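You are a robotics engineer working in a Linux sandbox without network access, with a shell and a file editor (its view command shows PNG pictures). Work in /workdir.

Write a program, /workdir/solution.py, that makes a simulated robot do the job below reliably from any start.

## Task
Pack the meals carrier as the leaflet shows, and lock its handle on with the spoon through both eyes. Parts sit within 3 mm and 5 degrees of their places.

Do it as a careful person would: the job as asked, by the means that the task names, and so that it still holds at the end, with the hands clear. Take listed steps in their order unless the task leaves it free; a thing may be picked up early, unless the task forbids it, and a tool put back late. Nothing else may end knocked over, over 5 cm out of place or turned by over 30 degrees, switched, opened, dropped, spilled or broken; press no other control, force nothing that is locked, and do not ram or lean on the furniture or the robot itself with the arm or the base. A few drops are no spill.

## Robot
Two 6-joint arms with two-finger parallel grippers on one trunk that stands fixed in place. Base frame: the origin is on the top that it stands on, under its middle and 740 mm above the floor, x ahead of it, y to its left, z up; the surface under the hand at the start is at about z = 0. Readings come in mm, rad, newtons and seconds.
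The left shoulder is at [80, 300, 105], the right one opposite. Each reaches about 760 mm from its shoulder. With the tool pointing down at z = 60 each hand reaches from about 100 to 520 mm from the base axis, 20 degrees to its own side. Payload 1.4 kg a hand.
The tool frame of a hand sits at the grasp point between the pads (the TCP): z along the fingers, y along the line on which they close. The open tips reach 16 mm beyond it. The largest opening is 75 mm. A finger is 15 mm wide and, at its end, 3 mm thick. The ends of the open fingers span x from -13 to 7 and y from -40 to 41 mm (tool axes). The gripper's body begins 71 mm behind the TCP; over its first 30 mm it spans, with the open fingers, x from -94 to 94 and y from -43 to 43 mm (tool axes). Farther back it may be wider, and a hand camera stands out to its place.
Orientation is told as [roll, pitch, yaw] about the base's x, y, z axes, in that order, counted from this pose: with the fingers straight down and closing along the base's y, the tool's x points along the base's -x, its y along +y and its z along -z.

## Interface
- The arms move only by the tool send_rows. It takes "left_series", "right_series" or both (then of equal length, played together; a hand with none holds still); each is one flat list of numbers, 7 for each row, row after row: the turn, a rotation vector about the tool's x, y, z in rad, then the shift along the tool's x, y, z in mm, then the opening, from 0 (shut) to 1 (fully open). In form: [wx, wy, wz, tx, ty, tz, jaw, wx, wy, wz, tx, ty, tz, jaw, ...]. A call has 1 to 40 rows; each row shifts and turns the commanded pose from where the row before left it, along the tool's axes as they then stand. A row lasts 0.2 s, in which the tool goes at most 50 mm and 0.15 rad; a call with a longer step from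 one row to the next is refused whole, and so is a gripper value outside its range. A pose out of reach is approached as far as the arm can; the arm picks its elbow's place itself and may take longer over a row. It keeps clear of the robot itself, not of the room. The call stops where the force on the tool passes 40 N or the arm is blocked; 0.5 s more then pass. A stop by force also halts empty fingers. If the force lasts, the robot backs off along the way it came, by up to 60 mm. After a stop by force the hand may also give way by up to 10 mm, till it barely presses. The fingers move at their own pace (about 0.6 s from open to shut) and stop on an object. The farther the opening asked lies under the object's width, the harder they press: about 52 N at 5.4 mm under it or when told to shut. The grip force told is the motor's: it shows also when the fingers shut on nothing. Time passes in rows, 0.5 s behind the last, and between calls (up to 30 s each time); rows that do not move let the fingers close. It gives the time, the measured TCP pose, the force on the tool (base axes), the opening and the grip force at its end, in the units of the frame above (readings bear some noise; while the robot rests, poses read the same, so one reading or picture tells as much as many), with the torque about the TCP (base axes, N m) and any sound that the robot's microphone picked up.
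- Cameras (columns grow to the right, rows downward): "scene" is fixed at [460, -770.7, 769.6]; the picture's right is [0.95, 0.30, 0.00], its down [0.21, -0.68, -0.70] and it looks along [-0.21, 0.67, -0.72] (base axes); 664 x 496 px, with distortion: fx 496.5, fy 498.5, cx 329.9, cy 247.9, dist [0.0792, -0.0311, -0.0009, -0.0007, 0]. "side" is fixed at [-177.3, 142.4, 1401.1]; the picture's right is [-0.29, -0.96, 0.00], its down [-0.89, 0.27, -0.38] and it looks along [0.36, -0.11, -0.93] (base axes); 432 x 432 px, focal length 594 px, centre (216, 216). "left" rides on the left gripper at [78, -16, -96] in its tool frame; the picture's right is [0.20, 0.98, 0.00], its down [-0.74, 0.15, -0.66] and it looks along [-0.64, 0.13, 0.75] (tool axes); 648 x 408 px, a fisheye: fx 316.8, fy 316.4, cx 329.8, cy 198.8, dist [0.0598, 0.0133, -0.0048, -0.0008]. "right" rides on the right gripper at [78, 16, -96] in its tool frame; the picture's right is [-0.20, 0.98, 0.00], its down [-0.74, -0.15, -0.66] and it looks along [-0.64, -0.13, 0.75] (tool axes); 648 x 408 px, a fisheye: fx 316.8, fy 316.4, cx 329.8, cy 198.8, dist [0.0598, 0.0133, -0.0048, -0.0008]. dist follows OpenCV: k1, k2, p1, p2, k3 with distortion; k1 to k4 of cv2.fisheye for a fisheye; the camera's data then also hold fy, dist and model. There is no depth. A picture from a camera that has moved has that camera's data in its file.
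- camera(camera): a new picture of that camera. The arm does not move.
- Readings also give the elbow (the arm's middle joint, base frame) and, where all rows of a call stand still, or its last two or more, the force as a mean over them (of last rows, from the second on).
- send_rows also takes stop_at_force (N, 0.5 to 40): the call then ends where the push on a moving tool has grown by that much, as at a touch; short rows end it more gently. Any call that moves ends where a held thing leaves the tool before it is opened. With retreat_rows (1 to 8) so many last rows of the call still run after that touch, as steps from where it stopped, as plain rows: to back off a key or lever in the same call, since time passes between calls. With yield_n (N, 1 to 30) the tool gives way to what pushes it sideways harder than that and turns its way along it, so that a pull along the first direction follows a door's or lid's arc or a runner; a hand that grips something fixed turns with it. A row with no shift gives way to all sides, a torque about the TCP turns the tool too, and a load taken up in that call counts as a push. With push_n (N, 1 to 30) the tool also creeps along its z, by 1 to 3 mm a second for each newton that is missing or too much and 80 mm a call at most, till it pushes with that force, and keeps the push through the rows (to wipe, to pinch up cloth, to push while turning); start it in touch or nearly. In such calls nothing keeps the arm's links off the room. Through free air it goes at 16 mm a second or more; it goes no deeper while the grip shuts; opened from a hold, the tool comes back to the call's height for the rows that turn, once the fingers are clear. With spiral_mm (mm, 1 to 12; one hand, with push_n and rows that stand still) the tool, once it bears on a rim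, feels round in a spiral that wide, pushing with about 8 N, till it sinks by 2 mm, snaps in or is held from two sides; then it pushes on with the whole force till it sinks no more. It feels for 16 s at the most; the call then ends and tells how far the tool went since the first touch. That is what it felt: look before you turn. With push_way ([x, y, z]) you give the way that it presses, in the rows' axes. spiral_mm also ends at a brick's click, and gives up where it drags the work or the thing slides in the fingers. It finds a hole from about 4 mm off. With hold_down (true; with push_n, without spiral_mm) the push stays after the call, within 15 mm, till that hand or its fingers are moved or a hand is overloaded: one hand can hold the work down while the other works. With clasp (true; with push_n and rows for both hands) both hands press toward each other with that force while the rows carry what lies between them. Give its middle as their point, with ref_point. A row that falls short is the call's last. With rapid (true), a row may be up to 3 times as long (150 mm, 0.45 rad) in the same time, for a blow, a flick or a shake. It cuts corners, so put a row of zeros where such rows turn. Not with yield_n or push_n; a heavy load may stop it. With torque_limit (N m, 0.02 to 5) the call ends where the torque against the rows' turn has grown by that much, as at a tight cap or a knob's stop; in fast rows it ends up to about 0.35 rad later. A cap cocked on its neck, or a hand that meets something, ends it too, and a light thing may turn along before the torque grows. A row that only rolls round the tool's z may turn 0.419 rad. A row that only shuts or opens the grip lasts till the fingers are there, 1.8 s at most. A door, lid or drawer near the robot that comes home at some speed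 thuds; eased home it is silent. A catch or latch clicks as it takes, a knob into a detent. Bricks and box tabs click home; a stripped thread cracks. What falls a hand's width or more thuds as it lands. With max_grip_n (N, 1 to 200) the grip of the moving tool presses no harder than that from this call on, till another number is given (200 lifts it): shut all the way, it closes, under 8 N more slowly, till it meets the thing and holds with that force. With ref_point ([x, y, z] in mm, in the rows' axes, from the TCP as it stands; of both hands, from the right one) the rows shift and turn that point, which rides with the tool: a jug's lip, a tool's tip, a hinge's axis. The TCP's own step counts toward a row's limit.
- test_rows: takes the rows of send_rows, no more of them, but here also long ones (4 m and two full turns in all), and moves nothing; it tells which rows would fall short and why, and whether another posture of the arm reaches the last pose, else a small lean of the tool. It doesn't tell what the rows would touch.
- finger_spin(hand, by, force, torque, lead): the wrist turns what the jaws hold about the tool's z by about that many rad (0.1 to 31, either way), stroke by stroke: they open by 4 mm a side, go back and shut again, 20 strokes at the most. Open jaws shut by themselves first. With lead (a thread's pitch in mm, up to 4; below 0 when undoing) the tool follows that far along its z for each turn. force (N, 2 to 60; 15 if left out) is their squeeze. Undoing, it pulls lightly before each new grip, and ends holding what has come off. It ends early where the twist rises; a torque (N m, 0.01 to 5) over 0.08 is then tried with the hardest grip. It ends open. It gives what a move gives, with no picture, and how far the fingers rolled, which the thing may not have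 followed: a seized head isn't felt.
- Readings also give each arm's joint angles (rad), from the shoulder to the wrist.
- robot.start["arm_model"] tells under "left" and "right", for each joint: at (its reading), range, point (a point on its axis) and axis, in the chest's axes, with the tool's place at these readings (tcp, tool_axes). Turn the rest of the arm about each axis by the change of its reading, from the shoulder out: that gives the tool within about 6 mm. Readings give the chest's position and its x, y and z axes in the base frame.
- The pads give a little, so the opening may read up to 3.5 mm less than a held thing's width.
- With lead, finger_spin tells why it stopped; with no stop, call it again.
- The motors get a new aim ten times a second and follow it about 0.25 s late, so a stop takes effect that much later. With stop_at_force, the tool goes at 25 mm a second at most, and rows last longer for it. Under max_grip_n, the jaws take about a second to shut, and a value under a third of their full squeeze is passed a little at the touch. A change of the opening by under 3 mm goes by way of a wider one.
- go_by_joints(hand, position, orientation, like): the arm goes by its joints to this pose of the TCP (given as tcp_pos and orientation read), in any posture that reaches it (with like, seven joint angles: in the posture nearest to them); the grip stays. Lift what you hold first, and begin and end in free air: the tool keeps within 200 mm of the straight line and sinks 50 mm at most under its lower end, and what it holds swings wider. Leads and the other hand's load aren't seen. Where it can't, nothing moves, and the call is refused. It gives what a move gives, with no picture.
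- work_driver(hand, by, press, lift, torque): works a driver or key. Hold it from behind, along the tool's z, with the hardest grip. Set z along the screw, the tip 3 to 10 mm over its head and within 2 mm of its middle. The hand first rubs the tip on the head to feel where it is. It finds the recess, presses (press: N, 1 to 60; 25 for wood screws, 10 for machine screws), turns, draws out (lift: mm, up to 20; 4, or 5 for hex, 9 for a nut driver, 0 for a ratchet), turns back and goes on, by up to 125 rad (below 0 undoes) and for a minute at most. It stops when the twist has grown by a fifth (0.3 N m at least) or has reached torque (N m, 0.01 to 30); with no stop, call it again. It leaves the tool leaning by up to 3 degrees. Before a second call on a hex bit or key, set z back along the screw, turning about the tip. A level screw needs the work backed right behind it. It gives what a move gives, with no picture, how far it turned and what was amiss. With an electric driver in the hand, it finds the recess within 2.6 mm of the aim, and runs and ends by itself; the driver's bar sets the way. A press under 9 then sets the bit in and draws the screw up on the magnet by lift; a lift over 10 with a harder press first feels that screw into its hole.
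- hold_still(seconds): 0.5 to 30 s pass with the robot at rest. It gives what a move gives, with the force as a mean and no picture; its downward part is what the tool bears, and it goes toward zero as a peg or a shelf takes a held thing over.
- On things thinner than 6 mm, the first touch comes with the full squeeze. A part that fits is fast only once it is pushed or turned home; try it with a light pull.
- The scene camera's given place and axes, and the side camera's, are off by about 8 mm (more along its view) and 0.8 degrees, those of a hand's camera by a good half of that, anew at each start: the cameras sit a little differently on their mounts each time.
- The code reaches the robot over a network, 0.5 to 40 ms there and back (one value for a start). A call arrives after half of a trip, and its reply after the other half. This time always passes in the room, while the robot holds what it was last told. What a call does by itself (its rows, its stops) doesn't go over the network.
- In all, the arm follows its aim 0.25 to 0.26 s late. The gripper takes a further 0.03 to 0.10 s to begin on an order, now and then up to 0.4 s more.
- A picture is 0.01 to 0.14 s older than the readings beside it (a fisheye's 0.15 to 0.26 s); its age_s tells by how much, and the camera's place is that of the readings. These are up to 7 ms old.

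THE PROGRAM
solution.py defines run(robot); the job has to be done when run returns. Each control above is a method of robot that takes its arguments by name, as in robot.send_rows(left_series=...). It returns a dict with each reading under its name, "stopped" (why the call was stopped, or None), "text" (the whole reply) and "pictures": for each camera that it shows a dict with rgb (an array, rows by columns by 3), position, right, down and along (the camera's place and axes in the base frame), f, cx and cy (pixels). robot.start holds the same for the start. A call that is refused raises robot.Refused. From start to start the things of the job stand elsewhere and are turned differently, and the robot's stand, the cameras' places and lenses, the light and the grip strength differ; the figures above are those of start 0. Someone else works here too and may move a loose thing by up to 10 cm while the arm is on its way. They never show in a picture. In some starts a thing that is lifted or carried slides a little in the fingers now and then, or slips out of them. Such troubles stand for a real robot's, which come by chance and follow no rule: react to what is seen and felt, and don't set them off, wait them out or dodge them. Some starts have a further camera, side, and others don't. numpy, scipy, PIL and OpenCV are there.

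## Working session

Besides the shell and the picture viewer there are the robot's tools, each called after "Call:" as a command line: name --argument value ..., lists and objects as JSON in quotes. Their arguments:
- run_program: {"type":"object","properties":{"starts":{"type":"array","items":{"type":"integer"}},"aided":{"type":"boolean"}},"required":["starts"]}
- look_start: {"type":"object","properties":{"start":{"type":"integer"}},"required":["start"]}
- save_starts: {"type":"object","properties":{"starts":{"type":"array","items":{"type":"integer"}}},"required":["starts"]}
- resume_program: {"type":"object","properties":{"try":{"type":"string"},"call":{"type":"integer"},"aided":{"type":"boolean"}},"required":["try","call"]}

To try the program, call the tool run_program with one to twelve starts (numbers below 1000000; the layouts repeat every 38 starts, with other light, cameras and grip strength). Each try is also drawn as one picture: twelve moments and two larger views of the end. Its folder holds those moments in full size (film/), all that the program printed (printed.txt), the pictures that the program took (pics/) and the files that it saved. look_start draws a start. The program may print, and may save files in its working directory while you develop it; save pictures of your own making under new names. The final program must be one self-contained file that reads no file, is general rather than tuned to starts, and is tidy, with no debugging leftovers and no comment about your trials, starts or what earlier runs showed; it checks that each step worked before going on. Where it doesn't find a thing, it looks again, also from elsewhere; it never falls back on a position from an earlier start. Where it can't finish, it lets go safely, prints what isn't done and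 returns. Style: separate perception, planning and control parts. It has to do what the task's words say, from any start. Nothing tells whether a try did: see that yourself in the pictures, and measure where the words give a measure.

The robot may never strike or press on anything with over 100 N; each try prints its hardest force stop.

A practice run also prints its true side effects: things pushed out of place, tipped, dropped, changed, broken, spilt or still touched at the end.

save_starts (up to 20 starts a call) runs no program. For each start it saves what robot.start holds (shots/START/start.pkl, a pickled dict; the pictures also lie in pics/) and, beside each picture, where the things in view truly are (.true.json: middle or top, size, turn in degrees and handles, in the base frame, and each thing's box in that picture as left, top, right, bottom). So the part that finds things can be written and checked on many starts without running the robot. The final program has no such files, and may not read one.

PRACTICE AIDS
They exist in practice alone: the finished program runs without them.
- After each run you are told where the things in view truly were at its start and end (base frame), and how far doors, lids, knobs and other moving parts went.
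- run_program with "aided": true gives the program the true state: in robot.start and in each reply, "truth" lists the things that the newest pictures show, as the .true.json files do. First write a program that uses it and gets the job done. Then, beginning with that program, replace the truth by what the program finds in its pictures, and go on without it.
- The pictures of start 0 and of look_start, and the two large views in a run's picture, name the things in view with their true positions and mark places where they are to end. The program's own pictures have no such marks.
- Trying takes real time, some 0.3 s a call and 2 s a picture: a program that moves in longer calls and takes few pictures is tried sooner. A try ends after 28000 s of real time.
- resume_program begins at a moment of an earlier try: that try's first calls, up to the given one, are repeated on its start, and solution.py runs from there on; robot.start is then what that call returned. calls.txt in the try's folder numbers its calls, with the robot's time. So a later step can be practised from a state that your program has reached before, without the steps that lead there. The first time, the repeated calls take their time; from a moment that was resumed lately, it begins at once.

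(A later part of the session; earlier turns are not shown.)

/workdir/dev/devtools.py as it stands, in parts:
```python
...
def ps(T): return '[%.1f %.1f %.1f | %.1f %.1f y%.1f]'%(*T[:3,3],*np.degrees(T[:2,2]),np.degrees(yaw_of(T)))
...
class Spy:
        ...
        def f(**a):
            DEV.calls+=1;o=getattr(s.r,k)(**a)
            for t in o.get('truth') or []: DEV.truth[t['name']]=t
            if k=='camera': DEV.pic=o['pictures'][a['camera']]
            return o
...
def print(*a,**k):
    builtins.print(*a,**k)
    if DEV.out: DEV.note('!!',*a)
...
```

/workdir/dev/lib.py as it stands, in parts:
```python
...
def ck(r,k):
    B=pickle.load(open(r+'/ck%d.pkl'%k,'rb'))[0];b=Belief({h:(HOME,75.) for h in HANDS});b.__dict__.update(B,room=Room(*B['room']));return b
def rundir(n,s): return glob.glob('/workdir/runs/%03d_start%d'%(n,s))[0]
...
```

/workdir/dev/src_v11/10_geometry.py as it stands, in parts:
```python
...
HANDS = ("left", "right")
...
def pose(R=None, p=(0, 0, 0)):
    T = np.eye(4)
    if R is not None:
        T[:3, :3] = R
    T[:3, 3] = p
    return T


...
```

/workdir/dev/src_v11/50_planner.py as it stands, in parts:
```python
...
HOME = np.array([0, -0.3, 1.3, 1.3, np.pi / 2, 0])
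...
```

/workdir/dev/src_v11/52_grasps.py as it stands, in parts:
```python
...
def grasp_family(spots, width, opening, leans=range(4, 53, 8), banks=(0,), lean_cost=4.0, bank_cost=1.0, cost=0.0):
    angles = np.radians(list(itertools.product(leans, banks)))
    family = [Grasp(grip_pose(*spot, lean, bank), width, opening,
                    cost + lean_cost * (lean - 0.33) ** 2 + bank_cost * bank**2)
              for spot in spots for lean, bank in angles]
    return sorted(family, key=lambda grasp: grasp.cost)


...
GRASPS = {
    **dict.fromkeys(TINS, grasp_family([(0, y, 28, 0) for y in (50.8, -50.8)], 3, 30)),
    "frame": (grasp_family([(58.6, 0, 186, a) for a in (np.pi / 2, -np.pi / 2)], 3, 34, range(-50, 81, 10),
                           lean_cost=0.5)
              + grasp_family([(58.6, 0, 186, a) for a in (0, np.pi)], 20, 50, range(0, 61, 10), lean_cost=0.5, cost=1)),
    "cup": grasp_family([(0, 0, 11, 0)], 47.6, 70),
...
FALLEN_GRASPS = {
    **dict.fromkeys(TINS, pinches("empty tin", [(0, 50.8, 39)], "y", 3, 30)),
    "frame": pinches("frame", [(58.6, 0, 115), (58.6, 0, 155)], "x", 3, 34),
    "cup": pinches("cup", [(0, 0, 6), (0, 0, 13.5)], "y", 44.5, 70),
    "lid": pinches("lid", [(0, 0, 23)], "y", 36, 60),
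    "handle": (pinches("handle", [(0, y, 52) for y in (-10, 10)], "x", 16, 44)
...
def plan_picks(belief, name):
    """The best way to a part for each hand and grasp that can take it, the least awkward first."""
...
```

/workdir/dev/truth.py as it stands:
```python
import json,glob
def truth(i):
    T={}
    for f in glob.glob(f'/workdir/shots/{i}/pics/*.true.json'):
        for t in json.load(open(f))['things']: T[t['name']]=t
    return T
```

Call:
run_program --starts '[168,169,172,173,174,176,177,163,179,180,181,182]' --aided true

```text
start 168: the program ran to its end; ended at 1222 s after 873 calls; force stops 0; side effects: none; picture: runs/028_start168/film.png
truly, at the start (base frame, mm): carrier frame middle [388.0, 271.0, 110.0], turned -89.0 degrees; boiled rice tin middle [234.0, 376.0, 24.0], turned 168.0 degrees; dal tin middle [166.0, 93.0, 24.0], turned 172.0 degrees; chicken curry tin middle [161.0, 528.0, 24.0], turned -37.0 degrees; empty tin middle [224.0, -172.0, 24.0], turned 94.0 degrees; pickle cup middle [304.0, 114.0, 14.0], turned -58.0 degrees; carrier lid middle [378.0, 638.0, 12.0], turned 81.0 degrees; carrier handle middle [412.0, 442.0, 30.0], turned -102.0 degrees; locking spoon middle [443.0, -13.0, 24.0], turned -83.0 degrees; dough roll middle [170.0, -440.0, 37.0], turned -90.0 degrees; steel saucer middle [170.0, -440.0, 6.0], turned -90.0 degrees; spoon rest middle [443.0, -11.0, 12.0], turned -83.0 degrees; leaflet middle [644.0, 228.0, 133.0], turned -88.0 degrees
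truly, at the end (base frame, mm): carrier frame middle [421.0, 200.0, 110.0], turned -134.0 degrees; boiled rice tin middle [423.0, 199.0, 29.0], turned -167.0 degrees; dal tin middle [423.0, 199.0, 71.0], turned -87.0 degrees; chicken curry tin middle [423.0, 199.0, 113.0], turned -122.0 degrees; empty tin middle [422.0, 199.0, 155.0], turned 159.0 degrees; pickle cup middle [422.0, 199.0, 149.0], turned -63.0 degrees; carrier lid middle [423.0, 200.0, 185.0], turned -31.0 degrees; carrier handle middle [422.0, 201.0, 227.0], turned 45.0 degrees; locking spoon middle [408.0, 186.0, 201.0], turned -135.0 degrees; dough roll middle [170.0, -440.0, 37.0], turned -90.0 degrees; steel saucer middle [170.0, -440.0, 6.0], turned -90.0 degrees; leaflet middle [644.0, 228.0, 133.0], turned -88.0 degrees
Setback: the dal tin does not show where it should be
REPLY t=589.7 None {'heard': 'thud'}
DROP lid t=589 row 9/24 [495. 427. 236.]
Setback: dropped
REPLY t=699.5 None {'heard': 'thud'}
DROP handle t=699 row 11/17 [428. 206. 239.]
Setback: dropped
Setback: the handle is not in the frame
Setback: the handle has yet to be seen upright
REPLY t=1019.9 None {'heard': 'thud'}
DROP spoon t=1019 row 6/24 [290.  64. 126.]
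Setback: dropped
The carrier is packed and locked.
END t=1222 real 2007 cpu 280 pics 228 calls 873

start 169: the program ran to its end; ended at 905 s after 687 calls; force stops 0; side effects: none; picture: runs/028_start169/film.png
truly, at the start (base frame, mm): carrier frame middle [306.0, 156.0, 110.0], turned -127.0 degrees; boiled rice tin middle [210.0, 336.0, 24.0], turned 4.0 degrees; dal tin middle [317.0, -2.0, 24.0], turned 91.0 degrees; chicken curry tin middle [179.0, 508.0, 24.0], turned 176.0 degrees; empty tin middle [155.0, -88.0, 24.0], turned 23.0 degrees; pickle cup middle [439.0, 226.0, 14.0], turned 66.0 degrees; carrier lid middle [563.0, 560.0, 12.0], turned -4.0 degrees; carrier handle middle [376.0, 383.0, 30.0], turned -114.0 degrees; locking spoon middle [438.0, -30.0, 24.0], turned -95.0 degrees; leaflet middle [601.0, 147.0, 133.0], turned -91.0 degrees; spoon rest middle [438.0, -28.0, 12.0], turned -95.0 degrees; steel saucer middle [170.0, -540.0, 6.0], turned -90.0 degrees
truly, at the end (base frame, mm): carrier frame middle [306.0, 156.0, 110.0], turned -127.0 degrees; boiled rice tin middle [306.0, 156.0, 29.0], turned 6.0 degrees; dal tin middle [306.0, 155.0, 71.0], turned 109.0 degrees; chicken curry tin middle [306.0, 155.0, 113.0], turned 147.0 degrees; empty tin middle [306.0, 156.0, 155.0], turned 99.0 degrees; pickle cup middle [307.0, 156.0, 149.0], turned 59.0 degrees; carrier lid middle [307.0, 157.0, 185.0], turned -62.0 degrees; carrier handle middle [306.0, 155.0, 227.0], turned -127.0 degrees; locking spoon middle [294.0, 141.0, 201.0], turned -126.0 degrees; leaflet middle [601.0, 147.0, 133.0], turned -91.0 degrees; spoon rest middle [438.0, -28.0, 12.0], turned -95.0 degrees
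Setback: the frame does not show where it should be
REPLY t=524.3 stopped in row 2 (left hand): the held thing left the tool; the commanded pose is now the measured one {'stopped in row 2 (left hand)': 'the held thing left the tool; the commanded pose is now the measured one'}
Setback: the left arm stopped: stopped in row 2 (left hand): the held thing left the tool; the commanded pose is now the measured one
REPLY t=611.0 None {'heard': 'thud'}
DROP handle t=611 row 10/19 [367. 211. 245.]
Setback: dropped
REPLY t=719.1 None {'heard': 'thud'}
DROP spoon t=719 row 17/34 [243. -99. 152.]
Setback: dropped
The carrier is packed and locked.
END t=905 real 1639 cpu 197 pics 173 calls 687

start 172: the program ran to its end; ended at 979 s after 746 calls; force stops 0; side effects: carrier lid was dropped, not set down; carrier top was dropped, not set down; carrier handle was dropped, not set down; picture: runs/028_start172/film.png
truly, at the start (base frame, mm): carrier frame middle [270.0, 11.0, 110.0], turned -15.0 degrees; boiled rice tin middle [297.0, 156.0, 24.0], turned -86.0 degrees; dal tin middle [193.0, -153.0, 24.0], turned -109.0 degrees; chicken curry tin middle [280.0, 309.0, 24.0], turned 132.0 degrees; empty tin middle [273.0, -372.0, 24.0], turned 159.0 degrees; pickle cup middle [442.0, 19.0, 14.0], turned 44.0 degrees; carrier lid middle [434.0, 368.0, 12.0], turned -173.0 degrees; carrier handle middle [453.0, 147.0, 30.0], turned -93.0 degrees; locking spoon middle [367.0, -181.0, 24.0], turned -92.0 degrees; spoon rest middle [367.0, -179.0, 12.0], turned -92.0 degrees; leaflet middle [628.0, 14.0, 133.0], turned -90.0 degrees
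truly, at the end (base frame, mm): carrier frame middle [179.0, 98.0, 110.0], turned 79.0 degrees; boiled rice tin middle [180.0, 100.0, 29.0], turned -35.0 degrees; dal tin middle [179.0, 99.0, 71.0], turned -122.0 degrees; chicken curry tin middle [179.0, 98.0, 113.0], turned 20.0 degrees; empty tin middle [177.0, 98.0, 155.0], turned -45.0 degrees; pickle cup middle [178.0, 98.0, 149.0], turned 157.0 degrees; carrier lid middle [178.0, 98.0, 185.0], turned 51.0 degrees; carrier handle middle [271.0, 133.0, 30.0], turned -69.0 degrees; locking spoon middle [367.0, -181.0, 24.0], turned -92.0 degrees; spoon rest middle [367.0, -179.0, 12.0], turned -92.0 degrees
Setback: the empty tin has moved
REPLY t=448.5 None {'heard': 'thud'}
DROP empty tin t=448 row 18/25 [298.  60. 166.]
Setback: dropped
REPLY t=600.9 None {'heard': 'thud'}
DROP cup t=600 row 3/16 [347.  85. 143.]
Setback: dropped
Setback: the cup has yet to be seen upright
REPLY t=831.7 None {'heard': 'thud'}
DROP lid t=831 row 6/22 [443. 205. 216.]
Setback: dropped
REPLY t=944.2 None {'heard': 'thud'}
DROP handle t=944 row 11/20 [237. 106. 244.]
Setback: dropped
Setback: no hand can bring the handle to its place
Setback: no hand can bring the handle to its place
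Setback: no hand can bring the handle to its place
Setback: no hand can bring the handle to its place
Setback: no hand can bring the handle to its place
Setback: no hand can bring the handle to its place
Setback: no hand can bring the handle to its place
Setback: no hand can bring the handle to its place
Setback: no hand can bring the handle to its place
Not packed: handle, spoon
END t=979 real 1740 cpu 208 pics 197 calls 746

start 173: the program ran to its end; ended at 1031 s after 764 calls; force stops 0; side effects: none; picture: runs/028_start173/film.png
truly, at the start (base frame, mm): carrier frame middle [195.0, 69.0, 110.0], turned 146.0 degrees; boiled rice tin middle [384.0, 227.0, 24.0], turned -103.0 degrees; dal tin middle [210.0, -96.0, 24.0], turned -67.0 degrees; chicken curry tin middle [224.0, 415.0, 24.0], turned -107.0 degrees; empty tin middle [297.0, -363.0, 24.0], turned -164.0 degrees; pickle cup middle [354.0, -23.0, 14.0], turned 113.0 degrees; carrier lid middle [589.0, 360.0, 12.0], turned -127.0 degrees; carrier handle middle [394.0, 94.0, 30.0], turned -178.0 degrees; locking spoon middle [455.0, -176.0, 24.0], turned -107.0 degrees; spoon rest middle [456.0, -174.0, 12.0], turned -107.0 degrees; leaflet middle [650.0, 7.0, 133.0], turned -95.0 degrees; dough roll middle [170.0, -640.0, 37.0], turned -90.0 degrees; steel saucer middle [170.0, -640.0, 6.0], turned -90.0 degrees
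truly, at the end (base frame, mm): carrier frame middle [202.0, 120.0, 110.0], turned -117.0 degrees; boiled rice tin middle [201.0, 120.0, 29.0], turned -33.0 degrees; dal tin middle [202.0, 120.0, 71.0], turned -43.0 degrees; chicken curry tin middle [202.0, 120.0, 113.0], turned 146.0 degrees; empty tin middle [201.0, 119.0, 155.0], turned -90.0 degrees; pickle cup middle [202.0, 120.0, 149.0], turned 146.0 degrees; carrier lid middle [202.0, 120.0, 185.0], turned -174.0 degrees; carrier handle middle [203.0, 119.0, 227.0], turned -117.0 degrees; locking spoon middle [194.0, 103.0, 201.0], turned -117.0 degrees; spoon rest middle [456.0, -174.0, 12.0], turned -107.0 degrees
DROP frame t=124 row 6/11 [196.  83.  88.]
Setback: dropped
REPLY t=682.1 None {'heard': 'thud'}
DROP handle t=682 row 11/23 [349. 174. 182.]
Setback: dropped
REPLY t=790.2 None {'heard': 'thud'}
DROP spoon t=790 row 6/26 [310. -92. 149.]
Setback: dropped
The carrier is packed and locked.
END t=1031 real 1807 cpu 217 pics 190 calls 764

start 174: the program ran to its end; ended at 1564 s after 1032 calls; force stops 0; side effects: none; picture: runs/028_start174/film.png
truly, at the start (base frame, mm): carrier frame middle [281.0, 83.0, 110.0], turned -43.0 degrees; boiled rice tin middle [256.0, 244.0, 24.0], turned -75.0 degrees; dal tin middle [155.0, -108.0, 24.0], turned 69.0 degrees; chicken curry tin middle [240.0, 403.0, 24.0], turned -159.0 degrees; empty tin middle [211.0, -334.0, 24.0], turned 137.0 degrees; pickle cup middle [303.0, -202.0, 14.0], turned 40.0 degrees; carrier lid middle [460.0, 428.0, 12.0], turned 1.0 degrees; carrier handle middle [433.0, 264.0, 30.0], turned -69.0 degrees; locking spoon middle [441.0, -211.0, 24.0], turned -63.0 degrees; spoon rest middle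 [440.0, -209.0, 12.0], turned -63.0 degrees; leaflet middle [628.0, 6.0, 133.0], turned -92.0 degrees; dough roll middle [170.0, -640.0, 37.0], turned -90.0 degrees; steel saucer middle [170.0, -640.0, 6.0], turned -90.0 degrees
truly, at the end (base frame, mm): 
REPLY t=530.6 None {'heard': 'thud'}
DROP empty tin t=530 row 22/34 [222.  11. 260.]
Setback: dropped
REPLY t=711.5 None {'heard': 'thud'}
DROP cup t=711 row 9/16 [370.  55. 235.]
Setback: dropped
REPLY t=893.5 None {'heard': 'thud'}
DROP lid t=893 row 21/27 [350.  87. 242.]
Setback: dropped
Setback: the fingers did not close on the lid
Setback: the fingers did not close on the lid
Setback: the fingers did not close on the lid
Setback: the fingers did not close on the lid
Setback: the fingers did not close on the lid
Setback: the fingers did not close on the lid
Setback: the fingers did not close on the lid
Setback: the fingers did not close on the lid
Setback: the fingers did not close on the lid
Not packed: lid, handle, spoon
END t=1564 real 2337 cpu 362 pics 263 calls 1032

start 176: the program ran to its end; ended at 1119 s after 859 calls; force stops 0; side effects: none; picture: runs/028_start176/film.png
truly, at the start (base frame, mm): carrier frame middle [232.0, -46.0, 110.0], turned -71.0 degrees; boiled rice tin middle [285.0, 164.0, 24.0], turned 97.0 degrees; dal tin middle [262.0, -196.0, 24.0], turned -82.0 degrees; chicken curry tin middle [270.0, 346.0, 24.0], turned -176.0 degrees; empty tin middle [186.0, -360.0, 24.0], turned 3.0 degrees; pickle cup middle [398.0, -132.0, 14.0], turned 111.0 degrees; carrier lid middle [439.0, 370.0, 12.0], turned -127.0 degrees; carrier handle middle [416.0, 151.0, 30.0], turned -79.0 degrees; locking spoon middle [384.0, -323.0, 24.0], turned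 -89.0 degrees; spoon rest middle [383.0, -321.0, 12.0], turned -89.0 degrees; leaflet middle [588.0, -41.0, 133.0], turned -90.0 degrees
truly, at the end (base frame, mm): carrier frame middle [331.0, 31.0, 110.0], turned -124.0 degrees; boiled rice tin middle [331.0, 30.0, 29.0], turned 52.0 degrees; dal tin middle [330.0, 30.0, 71.0], turned -35.0 degrees; chicken curry tin middle [331.0, 30.0, 113.0], turned 62.0 degrees; empty tin middle [331.0, 30.0, 155.0], turned 100.0 degrees; pickle cup middle [330.0, 31.0, 149.0], turned 138.0 degrees; carrier lid middle [331.0, 31.0, 185.0], turned 82.0 degrees; carrier handle middle [332.0, 31.0, 227.0], turned -125.0 degrees; locking spoon middle [321.0, 16.0, 201.0], turned -124.0 degrees; spoon rest middle [383.0, -321.0, 12.0], turned -89.0 degrees
REPLY t=564.6 None {'heard': 'thud'}
DROP lid t=564 row 15/21 [339.  32. 241.]
Setback: dropped
Setback: the fingers did not close on the lid
Setback: the handle has moved
REPLY t=712.0 None {'heard': 'thud'}
DROP handle t=712 row 13/20 [313.  51. 242.]
Setback: dropped
Setback: the handle has yet to be seen upright
REPLY t=903.9 None {'heard': 'thud'}
DROP spoon t=903 row 6/17 [ 258. -224.  147.]
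Setback: dropped
The carrier is packed and locked.
END t=1119 real 2005 cpu 249 pics 212 calls 859

start 177: the program ran to its end; ended at 916 s after 690 calls; force stops 0; side effects: none; picture: runs/028_start177/film.png
truly, at the start (base frame, mm): carrier frame middle [226.0, 5.0, 110.0], turned -133.0 degrees; boiled rice tin middle [209.0, 172.0, 24.0], turned -70.0 degrees; dal tin middle [344.0, -154.0, 24.0], turned 3.0 degrees; chicken curry tin middle [277.0, 384.0, 24.0], turned -163.0 degrees; empty tin middle [339.0, -407.0, 24.0], turned 113.0 degrees; pickle cup middle [191.0, -344.0, 14.0], turned 96.0 degrees; carrier lid middle [498.0, 342.0, 12.0], turned -162.0 degrees; carrier handle middle [420.0, 146.0, 30.0], turned -117.0 degrees; locking spoon middle [452.0, -199.0, 24.0], turned -102.0 degrees; spoon rest middle [453.0, -197.0, 12.0], turned -102.0 degrees; leaflet middle [628.0, -67.0, 133.0], turned -98.0 degrees
truly, at the end (base frame, mm): carrier frame middle [341.0, -1.0, 110.0], turned -128.0 degrees; boiled rice tin middle [341.0, 0.0, 29.0], turned -129.0 degrees; dal tin middle [340.0, 0.0, 71.0], turned 85.0 degrees; chicken curry tin middle [341.0, -1.0, 113.0], turned 70.0 degrees; empty tin middle [340.0, -2.0, 155.0], turned 175.0 degrees; pickle cup middle [340.0, 0.0, 149.0], turned 137.0 degrees; carrier lid middle [340.0, -2.0, 185.0], turned 150.0 degrees; carrier handle middle [342.0, -1.0, 227.0], turned 52.0 degrees; locking spoon middle [243.0, -205.0, 2.0], turned -153.0 degrees; spoon rest middle [453.0, -197.0, 12.0], turned -102.0 degrees
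DROP cup t=514 row 4/10 [ 266. -463.   80.]
Setback: dropped
Setback: the cup has moved
REPLY t=696.1 None {'heard': 'thud'}
DROP handle t=696 row 12/17 [342.  -2. 243.]
Setback: dropped
Setback: the handle is not in the frame
DROP spoon t=801 row 12/19 [ 235. -166.  187.]
Setback: dropped
Setback: no hand can bring the spoon to its place
Setback: no hand can bring the spoon to its place
Setback: no hand can bring the spoon to its place
Setback: no hand can bring the spoon to its place
Setback: no hand can bring the spoon to its place
Setback: no hand can bring the spoon to its place
Setback: no hand can bring the spoon to its place
Setback: no hand can bring the spoon to its place
Setback: no hand can bring the spoon to its place
Not packed: spoon
END t=916 real 1752 cpu 236 pics 186 calls 690

start 163: the program ran to its end; ended at 933 s after 746 calls; force stops 0; side effects: none; picture: runs/028_start163/film.png
truly, at the start (base frame, mm): carrier frame middle [184.0, -12.0, 110.0], turned -139.0 degrees; boiled rice tin middle [160.0, 158.0, 24.0], turned -24.0 degrees; dal tin middle [354.0, -59.0, 24.0], turned -173.0 degrees; chicken curry tin middle [280.0, 339.0, 24.0], turned 107.0 degrees; empty tin middle [329.0, -329.0, 24.0], turned 107.0 degrees; pickle cup middle [304.0, 151.0, 14.0], turned -19.0 degrees; carrier lid middle [429.0, 385.0, 12.0], turned 15.0 degrees; carrier handle middle [450.0, 135.0, 30.0], turned -103.0 degrees; locking spoon middle [492.0, -263.0, 24.0], turned -85.0 degrees; spoon rest middle [492.0, -261.0, 12.0], turned -85.0 degrees; leaflet middle [652.0, 31.0, 133.0], turned -86.0 degrees
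truly, at the end (base frame, mm): carrier frame middle [291.0, 70.0, 110.0], turned -116.0 degrees; boiled rice tin middle [293.0, 71.0, 29.0], turned -81.0 degrees; dal tin middle [292.0, 70.0, 71.0], turned -139.0 degrees; chicken curry tin middle [292.0, 69.0, 113.0], turned -21.0 degrees; empty tin middle [291.0, 69.0, 155.0], turned 160.0 degrees; pickle cup middle [292.0, 69.0, 149.0], turned 5.0 degrees; carrier lid middle [292.0, 69.0, 185.0], turned -21.0 degrees; carrier handle middle [291.0, 69.0, 227.0], turned -116.0 degrees; locking spoon middle [241.0, -118.0, 2.0], turned -127.0 degrees; spoon rest middle [492.0, -261.0, 12.0], turned -85.0 degrees
DROP frame t=184 row 4/9 [290.  55.  91.]
Setback: dropped
Setback: the curry tin does not show where it should be
REPLY t=492.6 stopped in row 2 (left hand): the held thing left the tool; the commanded pose is now the measured one {'stopped in row 2 (left hand)': 'the held thing left the tool; the commanded pose is now the measured one'}
Setback: the left arm stopped: stopped in row 2 (left hand): the held thing left the tool; the commanded pose is now the measured one
DROP handle t=786 row 10/23 [434. 135. 223.]
Setback: dropped
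REPLY t=869.5 None {'heard': 'thud'}
DROP spoon t=869 row 17/23 [ 215. -102.  180.]
Setback: dropped
Setback: no hand can bring the spoon to its place
Setback: no hand can bring the spoon to its place
Setback: no hand can bring the spoon to its place
Setback: no hand can bring the spoon to its place
Setback: no hand can bring the spoon to its place
Setback: no hand can bring the spoon to its place
Setback: no hand can bring the spoon to its place
Setback: no hand can bring the spoon to its place
Setback: no hand can bring the spoon to its place
Not packed: spoon
END t=933 real 1779 cpu 243 pics 197 calls 746

start 179: the program ran to its end; ended at 584 s after 459 calls; force stops 0; side effects: none; picture: runs/028_start179/film.png
truly, at the start (base frame, mm): carrier frame middle [308.0, 52.0, 110.0], turned -94.0 degrees; boiled rice tin middle [146.0, 88.0, 24.0], turned 171.0 degrees; dal tin middle [198.0, -106.0, 24.0], turned -90.0 degrees; chicken curry tin middle [289.0, 301.0, 24.0], turned -74.0 degrees; empty tin middle [320.0, -270.0, 24.0], turned 51.0 degrees; pickle cup middle [439.0, 27.0, 14.0], turned -5.0 degrees; carrier lid middle [473.0, 399.0, 12.0], turned -110.0 degrees; carrier handle middle [429.0, 149.0, 30.0], turned 84.0 degrees; locking spoon middle [450.0, -145.0, 24.0], turned -90.0 degrees; spoon rest middle [450.0, -143.0, 12.0], turned -90.0 degrees; leaflet middle [629.0, -25.0, 133.0], turned -85.0 degrees; dough roll middle [170.0, -640.0, 37.0], turned -90.0 degrees; steel saucer middle [170.0, -640.0, 6.0], turned -90.0 degrees
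truly, at the end (base frame, mm): carrier frame middle [300.0, 27.0, 110.0], turned -120.0 degrees; boiled rice tin middle [301.0, 27.0, 29.0], turned 131.0 degrees; dal tin middle [301.0, 27.0, 71.0], turned -71.0 degrees; chicken curry tin middle [301.0, 26.0, 113.0], turned -165.0 degrees; empty tin middle [300.0, 27.0, 155.0], turned 87.0 degrees; pickle cup middle [379.0, 38.0, 14.0], turned 50.0 degrees; carrier lid middle [473.0, 399.0, 12.0], turned -110.0 degrees; carrier handle middle [429.0, 149.0, 30.0], turned 84.0 degrees; locking spoon middle [450.0, -145.0, 24.0], turned -90.0 degrees; spoon rest middle [450.0, -143.0, 12.0], turned -90.0 degrees
REPLY t=409.9 None {'heard': 'thud'}
DROP empty tin t=409 row 12/28 [180.   4. 188.]
Setback: dropped
REPLY t=527.4 None {'heard': 'thud'}
DROP cup t=527 row 6/13 [323.  32. 232.]
Setback: dropped
Setback: no hand can bring the cup to its place
Setback: no hand can bring the cup to its place
Setback: no hand can bring the cup to its place
Setback: no hand can bring the cup to its place
Setback: no hand can bring the cup to its place
Setback: no hand can bring the cup to its place
Setback: no hand can bring the cup to its place
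Setback: no hand can bring the cup to its place
Setback: no hand can bring the cup to its place
Not packed: cup, lid, handle, spoon
END t=584 real 1219 cpu 160 pics 126 calls 459

start 180: the program ran to its end; ended at 1319 s after 856 calls; force stops 0; side effects: none; picture: runs/028_start180/film.png
truly, at the start (base frame, mm): carrier frame middle [199.0, -30.0, 110.0], turned -176.0 degrees; boiled rice tin middle [239.0, 122.0, 24.0], turned -72.0 degrees; dal tin middle [183.0, -181.0, 24.0], turned -62.0 degrees; chicken curry tin middle [258.0, 386.0, 24.0], turned -81.0 degrees; empty tin middle [343.0, -331.0, 24.0], turned 100.0 degrees; pickle cup middle [369.0, -155.0, 14.0], turned 53.0 degrees; carrier lid middle [475.0, 318.0, 12.0], turned -172.0 degrees; carrier handle middle [412.0, 47.0, 30.0], turned -105.0 degrees; locking spoon middle [442.0, -253.0, 24.0], turned -90.0 degrees; spoon rest middle [442.0, -251.0, 12.0], turned -90.0 degrees; leaflet middle [627.0, -108.0, 133.0], turned -103.0 degrees
truly, at the end (base frame, mm): carrier frame middle [342.0, 238.0, 110.0], turned -112.0 degrees; boiled rice tin middle [342.0, 238.0, 29.0], turned 25.0 degrees; dal tin middle [343.0, 238.0, 71.0], turned 46.0 degrees; chicken curry tin middle [342.0, 237.0, 113.0], turned -114.0 degrees; empty tin middle [342.0, 238.0, 155.0], turned -173.0 degrees; pickle cup middle [344.0, 238.0, 149.0], turned -104.0 degrees; carrier lid middle [342.0, 237.0, 185.0], turned -154.0 degrees; carrier handle middle [343.0, 238.0, 227.0], turned -112.0 degrees; locking spoon middle [397.0, -126.0, 4.0], turned -102.0 degrees; spoon rest middle [442.0, -251.0, 12.0], turned -90.0 degrees; leaflet middle [628.0, -108.0, 133.0], turned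 -103.0 degrees
REPLY t=547.4 None {'heard': 'thud'}
DROP cup t=547 row 15/21 [351. 229. 240.]
Setback: dropped
Setback: the cup is not in the frame
REPLY t=732.2 None {'heard': 'thud'}
DROP handle t=732 row 3/17 [457.  77. 204.]
Setback: dropped
REPLY t=840.2 None {'heard': 'thud'}
DROP spoon t=840 row 5/19 [404. -76. 124.]
Setback: dropped
Setback: no hand can bring the spoon to its place
Setback: no hand can bring the spoon to its place
Setback: no hand can bring the spoon to its place
Setback: no hand can bring the spoon to its place
Setback: no hand can bring the spoon to its place
Setback: the fingers did not close on the spoon
Setback: no hand can bring the spoon to its place
Setback: no hand can bring the spoon to its place
Setback: no hand can bring the spoon to its place
Not packed: spoon
END t=1319 real 2239 cpu 374 pics 245 calls 856

start 181: the program ran to its end; ended at 1597 s after 1037 calls; force stops 0; side effects: carrier top was dropped, not set down; carrier lid was dropped, not set down; carrier handle was dropped, not set down; picture: runs/028_start181/film.png
truly, at the start (base frame, mm): carrier frame middle [180.0, -118.0, 110.0], turned -163.0 degrees; boiled rice tin middle [134.0, 137.0, 24.0], turned -110.0 degrees; dal tin middle [414.0, -127.0, 24.0], turned 100.0 degrees; chicken curry tin middle [288.0, 344.0, 24.0], turned 44.0 degrees; empty tin middle [281.0, -436.0, 24.0], turned 123.0 degrees; pickle cup middle [198.0, -268.0, 14.0], turned -26.0 degrees; carrier lid middle [539.0, 232.0, 12.0], turned 60.0 degrees; carrier handle middle [373.0, 40.0, 30.0], turned 103.0 degrees; locking spoon middle [452.0, -349.0, 24.0], turned -101.0 degrees; spoon rest middle [452.0, -347.0, 12.0], turned -101.0 degrees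; leaflet middle [622.0, -110.0, 133.0], turned -91.0 degrees
truly, at the end (base frame, mm): carrier frame middle [292.0, 191.0, 110.0], turned -124.0 degrees; boiled rice tin middle [293.0, 190.0, 29.0], turned -65.0 degrees; dal tin middle [293.0, 190.0, 71.0], turned 158.0 degrees; chicken curry tin middle [292.0, 190.0, 113.0], turned 6.0 degrees; empty tin middle [292.0, 190.0, 155.0], turned -56.0 degrees; pickle cup middle [293.0, 190.0, 149.0], turned 62.0 degrees; carrier lid middle [292.0, 190.0, 185.0], turned 16.0 degrees; carrier handle middle [293.0, 190.0, 227.0], turned 56.0 degrees; locking spoon middle [333.0, -73.0, 4.0], turned -134.0 degrees; spoon rest middle [452.0, -347.0, 12.0], turned -101.0 degrees; leaflet middle [622.0, -110.0, 133.0], turned -91.0 degrees
REPLY t=216.1 stopped in row 2 (left hand): the held thing left the tool; the commanded pose is now the measured one {'stopped in row 2 (left hand)': 'the held thing left the tool; the commanded pose is now the measured one'}
Setback: the left arm stopped: stopped in row 2 (left hand): the held thing left the tool; the commanded pose is now the measured one
REPLY t=402.6 stopped in row 2 (left hand): the held thing left the tool; the commanded pose is now the measured one {'stopped in row 2 (left hand)': 'the held thing left the tool; the commanded pose is now the measured one'}
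Setback: the left arm stopped: stopped in row 2 (left hand): the held thing left the tool; the commanded pose is now the measured one
REPLY t=501.9 None {'heard': 'thud'}
DROP empty tin t=501 row 14/33 [ 479. -160.  192.]
Setback: dropped
DROP cup t=620 row 2/19 [ 218. -250.   85.]
Setback: dropped
REPLY t=785.8 None {'heard': 'thud'}
DROP lid t=785 row 9/21 [445. 202. 223.]
Setback: dropped
REPLY t=896.4 None {'heard': 'thud'}
DROP handle t=896 row 11/19 [307. 175. 244.]
Setback: dropped
Setback: the handle has yet to be seen upright
REPLY t=1106.4 stopped in row 19 (right hand): the held thing left the tool; the commanded pose is now the measured one {'heard': 'thud', 'stopped in row 19 (right hand)': 'the held thing left the tool; the commanded pose is now the measured one'}
Setback: the right arm stopped: stopped in row 19 (right hand): the held thing left the tool; the commanded pose is now the measured one
Setback: no hand can bring the spoon to its place
Setback: no hand can bring the spoon to its place
Setback: no hand can bring the spoon to its place
Setback: no hand can bring the spoon to its place
Setback: no hand can bring the spoon to its place
Setback: no hand can bring the spoon to its place
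Setback: no hand can bring the spoon to its place
Setback: no hand can bring the spoon to its place
Setback: no hand can bring the spoon to its place
Not packed: spoon
END t=1597 real 2565 cpu 452 pics 290 calls 1037

start 182: the program ran to its end; ended at 1179 s after 884 calls; force stops 0; side effects: none; picture: runs/028_start182/film.png
truly, at the start (base frame, mm): carrier frame middle [229.0, -174.0, 110.0], turned 145.0 degrees; boiled rice tin middle [156.0, -6.0, 24.0], turned 120.0 degrees; dal tin middle [241.0, -335.0, 24.0], turned -105.0 degrees; chicken curry tin middle [264.0, 234.0, 24.0], turned -100.0 degrees; empty tin middle [226.0, -536.0, 24.0], turned 119.0 degrees; pickle cup middle [455.0, -119.0, 14.0], turned -34.0 degrees; carrier lid middle [501.0, 268.0, 12.0], turned -33.0 degrees; carrier handle middle [330.0, -27.0, 30.0], turned 2.0 degrees; locking spoon middle [431.0, -358.0, 24.0], turned -99.0 degrees; spoon rest middle [431.0, -356.0, 12.0], turned -99.0 degrees; leaflet middle [628.0, -222.0, 133.0], turned -89.0 degrees
truly, at the end (base frame, mm): carrier frame middle [422.0, 79.0, 110.0], turned -127.0 degrees; boiled rice tin middle [423.0, 79.0, 29.0], turned 31.0 degrees; dal tin middle [423.0, 80.0, 71.0], turned -44.0 degrees; chicken curry tin middle [424.0, 79.0, 113.0], turned -39.0 degrees; empty tin middle [423.0, 78.0, 155.0], turned -160.0 degrees; pickle cup middle [424.0, 77.0, 149.0], turned -11.0 degrees; carrier lid middle [423.0, 78.0, 185.0], turned -71.0 degrees; carrier handle middle [422.0, 79.0, 227.0], turned 53.0 degrees; locking spoon middle [410.0, 64.0, 201.0], turned -127.0 degrees; spoon rest middle [431.0, -356.0, 12.0], turned -99.0 degrees; leaflet middle [628.0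, -222.0, 133.0], turned -89.0 degrees
REPLY t=452.8 stopped in row 10 (right hand): the held thing left the tool; the commanded pose is now the measured one {'heard': 'thud', 'stopped in row 10 (right hand)': 'the held thing left the tool; the commanded pose is now the measured one'}
Setback: the right arm stopped: stopped in row 10 (right hand): the held thing left the tool; the commanded pose is now the measured one
REPLY t=626.5 None {'heard': 'thud'}
DROP cup t=626 row 5/11 [ 280. -127.   83.]
Setback: dropped
REPLY t=786.3 None {'heard': 'thud, thud'}
DROP handle t=786 row 15/27 [359.  14. 262.]
Setback: dropped
REPLY t=987.0 None {'heard': 'thud'}
DROP spoon t=987 row 9/18 [ 342. -141.  182.]
Setback: dropped
The carrier is packed and locked.
END t=1179 real 2062 cpu 271 pics 226 calls 884
```

```bash
cd /workdir; W=330 dev/tr 28 174 880 1120 0 | grep -v "gate\|FOUND" | head -40;  W=100 dev/tr 28 174 880 1120 2 | grep "guess" | head -50 | awk '{printf "%s | ", $0}'
```

```text
 881 left grip 36.8
 888 cost 0.4
 894 !! REPLY t=893.5 None {'heard': 'thud'}
 894 !! DROP lid t=893 row 21/27 [350. 87. 242.]
 894 !! Setback: dropped
 894 == ck12 call 665
 912 ERRAND lid seat
 929 left grip 0.0
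 930 !! Setback: the fingers did not close on the lid
 930 == ck13 call 688
 976 TRUE [('rrier lid', [338.0, 237.0, 12.0], 180)] ASKEW [('lid', '[339.9 239.5 12.0 | -0.1 -0.1 y-137.9]', 0)]
 976 ERRAND lid [195.0 154.3 0.0 | 0.0 0.0 y-137.9]
1005 left grip 0.0
1006 !! Setback: the fingers did not close on the lid
1006 == ck14 call 729
1049 TRUE [('rrier lid', [342.0, 259.0, 12.0], 180)] ASKEW [('lid', '[344.2 260.8 11.2 | -0.2 0.1 y88.6]', 0)]
1049 ERRAND lid [270.0 409.3 0.0 | 0.0 0.0 y88.6]
1080 left grip 0.0
1081 !! Setback: the fingers did not close on the lid
1081 == ck15 call 771
 950 guess lid s0.40 (354,240) m0.00 |  950 guess lid s0.08 (483,168) m0.00 |  976 guess lid s0.40 (354,240) m0.00 |  976 guess lid s0.27 (336,234) m0.62 t0.96 |  976 guess lid s0.17 (222,93) m0.00 |  976 guess lid s0.13 (411,234) m0.59 t0.97 |  976 guess lid s0.08 (483,168) m0.00 |  976 guess lid s0.50 (340,239) m0.77 t0.97 | 1012 guess lid s0.41 (357,261) m0.00 | 1012 guess lid s0.09 (459,252) m0.00 | 1029 guess lid s0.39 (363,228) m0.39 t0.97 | 1029 guess lid s0.36 (339,267) m0.00 | 1029 guess lid s0.17 (357,291) m0.41 t0.97 | 1029 guess lid s0.14 (336,228) m0.00 | 1049 guess lid s0.42 (345,255) m0.00 | 1049 guess lid s0.39 (363,228) m0.24 t0.97 | 1049 guess lid s0.36 (339,267) m0.62 t0.85 | 1049 guess lid s0.17 (357,291) m0.24 t0.97 | 1049 guess lid s0.14 (336,228) m0.00 | 1049 guess lid s0.13 (360,285) m0.00 | 1049 guess lid s0.57 (344,259) m0.66 t0.87 | 1049 guess lid s0.53 (344,259) m0.68 t0.86 | 1049 guess lid s0.51 (344,259) m0.68 t0.86 | 1049 guess lid s0.42 (525,93) m0.56 t0.96 f1.35/8 | 1049 guess lid s0.28 (523,122) m0.57 t0.81 f0.82/10 | 1049 guess lid s0.23 (101,347) m0.00 | 1087 guess lid s0.37 (360,258) m0.00 | 1087 guess lid s0.09 (351,294) m0.00 | 1104 guess lid s0.39 (354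,261) m0.58 t0.85 | 1104 guess lid s0.35 (351,273) m0.58 t0.85 | 1104 guess lid s0.14 (450,231) m0.00 | 1104 guess lid s0.10 (399,294) m0.57 t0.85 | 
```

View /workdir/runs/028_start174/film.png

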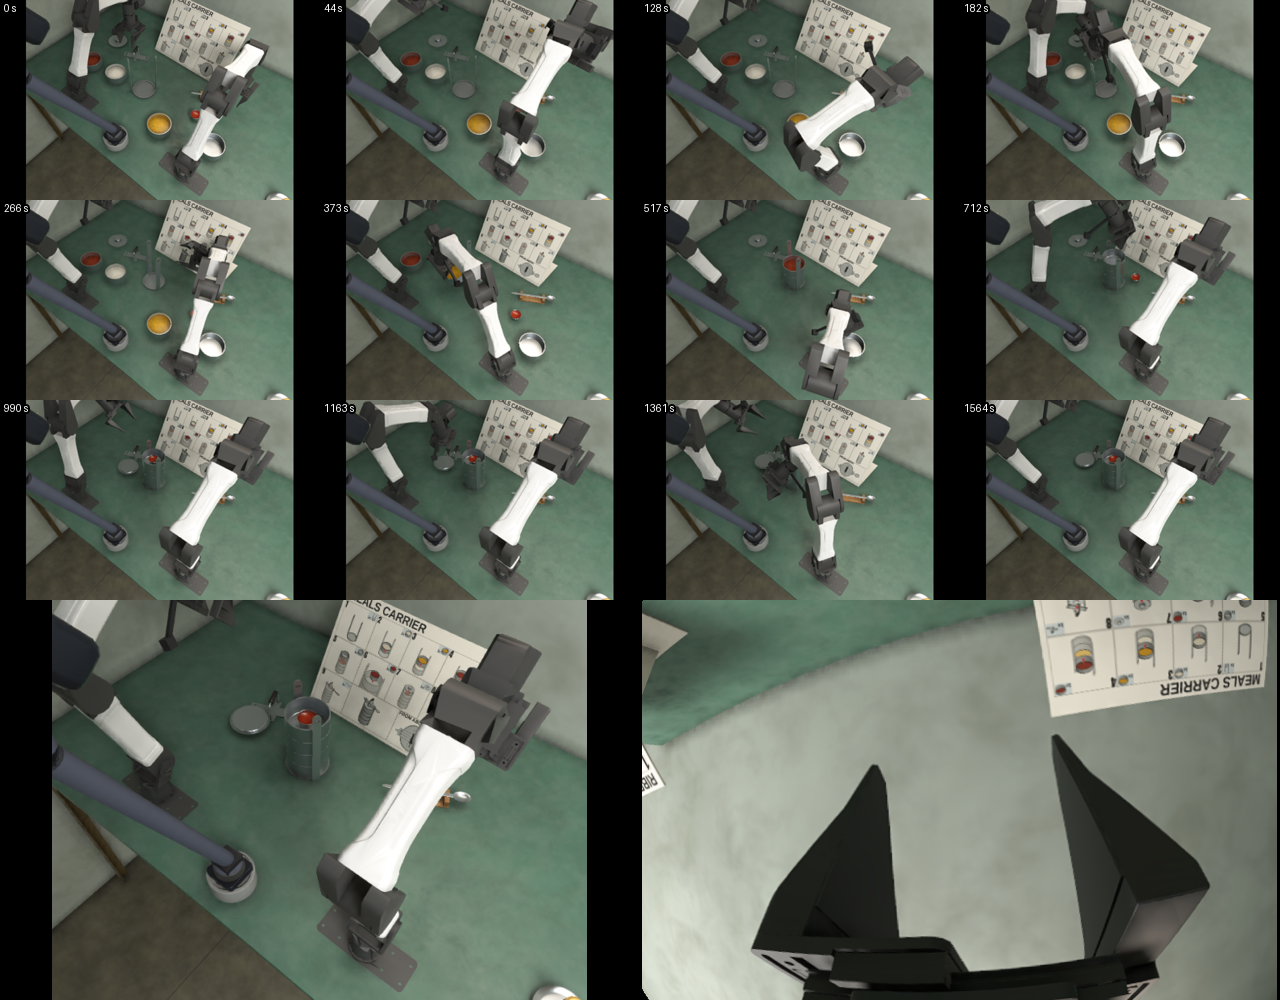

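```bash
cd /workdir && export OMP_NUM_THREADS=1 OPENBLAS_NUM_THREADS=1 && cat > dev/stuck.py <<'E'
exec(open('/workdir/dev/lib.py').read())
def stuck(run,s,name):
    r=rundir(run,s);k=max(int(f.split('ck')[-1][:-4]) for f in glob.glob(r+'/ck*.pkl'))
    b=ck(r,k);b.parent[name]=None;b.tried=[];b.joints={h:HOME for h in HANDS};return b
CASES=((179,'cup'),(172,'handle'),(177,'spoon'),(163,'spoon'),(180,'spoon'),(181,'spoon'))
E
cat > dev/t.py <<'E'
exec(open('/workdir/dev/stuck.py').read())
G0=dict(GRASPS)
X={'cup':[FALLEN_GRASPS['cup'],grasp_family([(0,0,11,0)],47.6,58,range(-40,61,10),banks=range(-30,31,15)),grasp_family([(0,23.3,21,0),(0,-23.3,21,0)],1,14,range(-40,61,10))],
'handle':[FALLEN_GRASPS['handle'],grasp_family([(0, 0, 39, np.pi / 2)], 16, 30, range(-40,61,10),banks=range(-36, 37, 12))],
'spoon':[grasp_family([(20,0,t,h) for t in (22.5,24) for h in (0,np.pi)],9,30,range(-12,53,8))]}
for s,n in CASES:
    b=stuck(28,s,n);print(s,n,ps(b.pose(n)))
    for G in X[n]:
        GRASPS[n]=G;t=time.time();P=plan_picks(b,n)
        print('  ',len(G),len(P),'%.1fs'%(time.time()-t),[(p.hand[0],round(float(p.cost),1),p.grasp.width,int(np.degrees(np.arcsin((p.way[-1]@p.grasp.grip)[2,0]))),int(np.degrees(np.arcsin((p.way[-1]@p.grasp.grip)[2,1])))) for p in P[:5]])
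E
python dev/t.py
```

```text
179 cup [383.5 42.3 0.0 | 0.0 0.0 y0.0]
   72 0 1.2s []
   55 0 1.6s []
   22 13 0.7s [('l', 1.4, 1, -20, 0), ('l', 1.5, 1, -29, 0), ('l', 1.9, 1, -39, 0), ('r', 2.0, 1, -29, 0), ('r', 2.2, 1, -39, 0)]
172 handle [269.4 134.6 0.0 | 0.0 0.0 y111.0]
   219 0 0.4s []
   77 2 0.2s [('l', 4.6, 16, 23, -36), ('l', 7.5, 16, 16, -36)]
177 spoon [243.6 -206.2 -21.8 | 1.1 0.6 y-152.2]
   36 12 0.2s [('r', 4.9, 9, 5, 0), ('r', 5.6, 9, 13, 0), ('r', 5.8, 9, 5, 0), ('r', 6.1, 9, -2, 0), ('r', 6.4, 9, 13, 0)]
163 spoon [238.6 -118.9 -21.8 | 0.7 1.0 y-127.0]
   36 34 0.3s [('r', 3.1, 9, -18, 0), ('r', 3.2, 9, -10, 0), ('r', 3.2, 9, -26, 0), ('r', 3.6, 9, -2, 0), ('l', 4.0, 9, -29, 0)]
180 spoon [399.2 -125.2 -27.0 | -0.0 -0.2 y-102.4]
   36 0 0.2s []
181 spoon [332.8 -73.1 -27.5 | -0.5 -0.6 y-133.7]
   36 0 0.2s []
```

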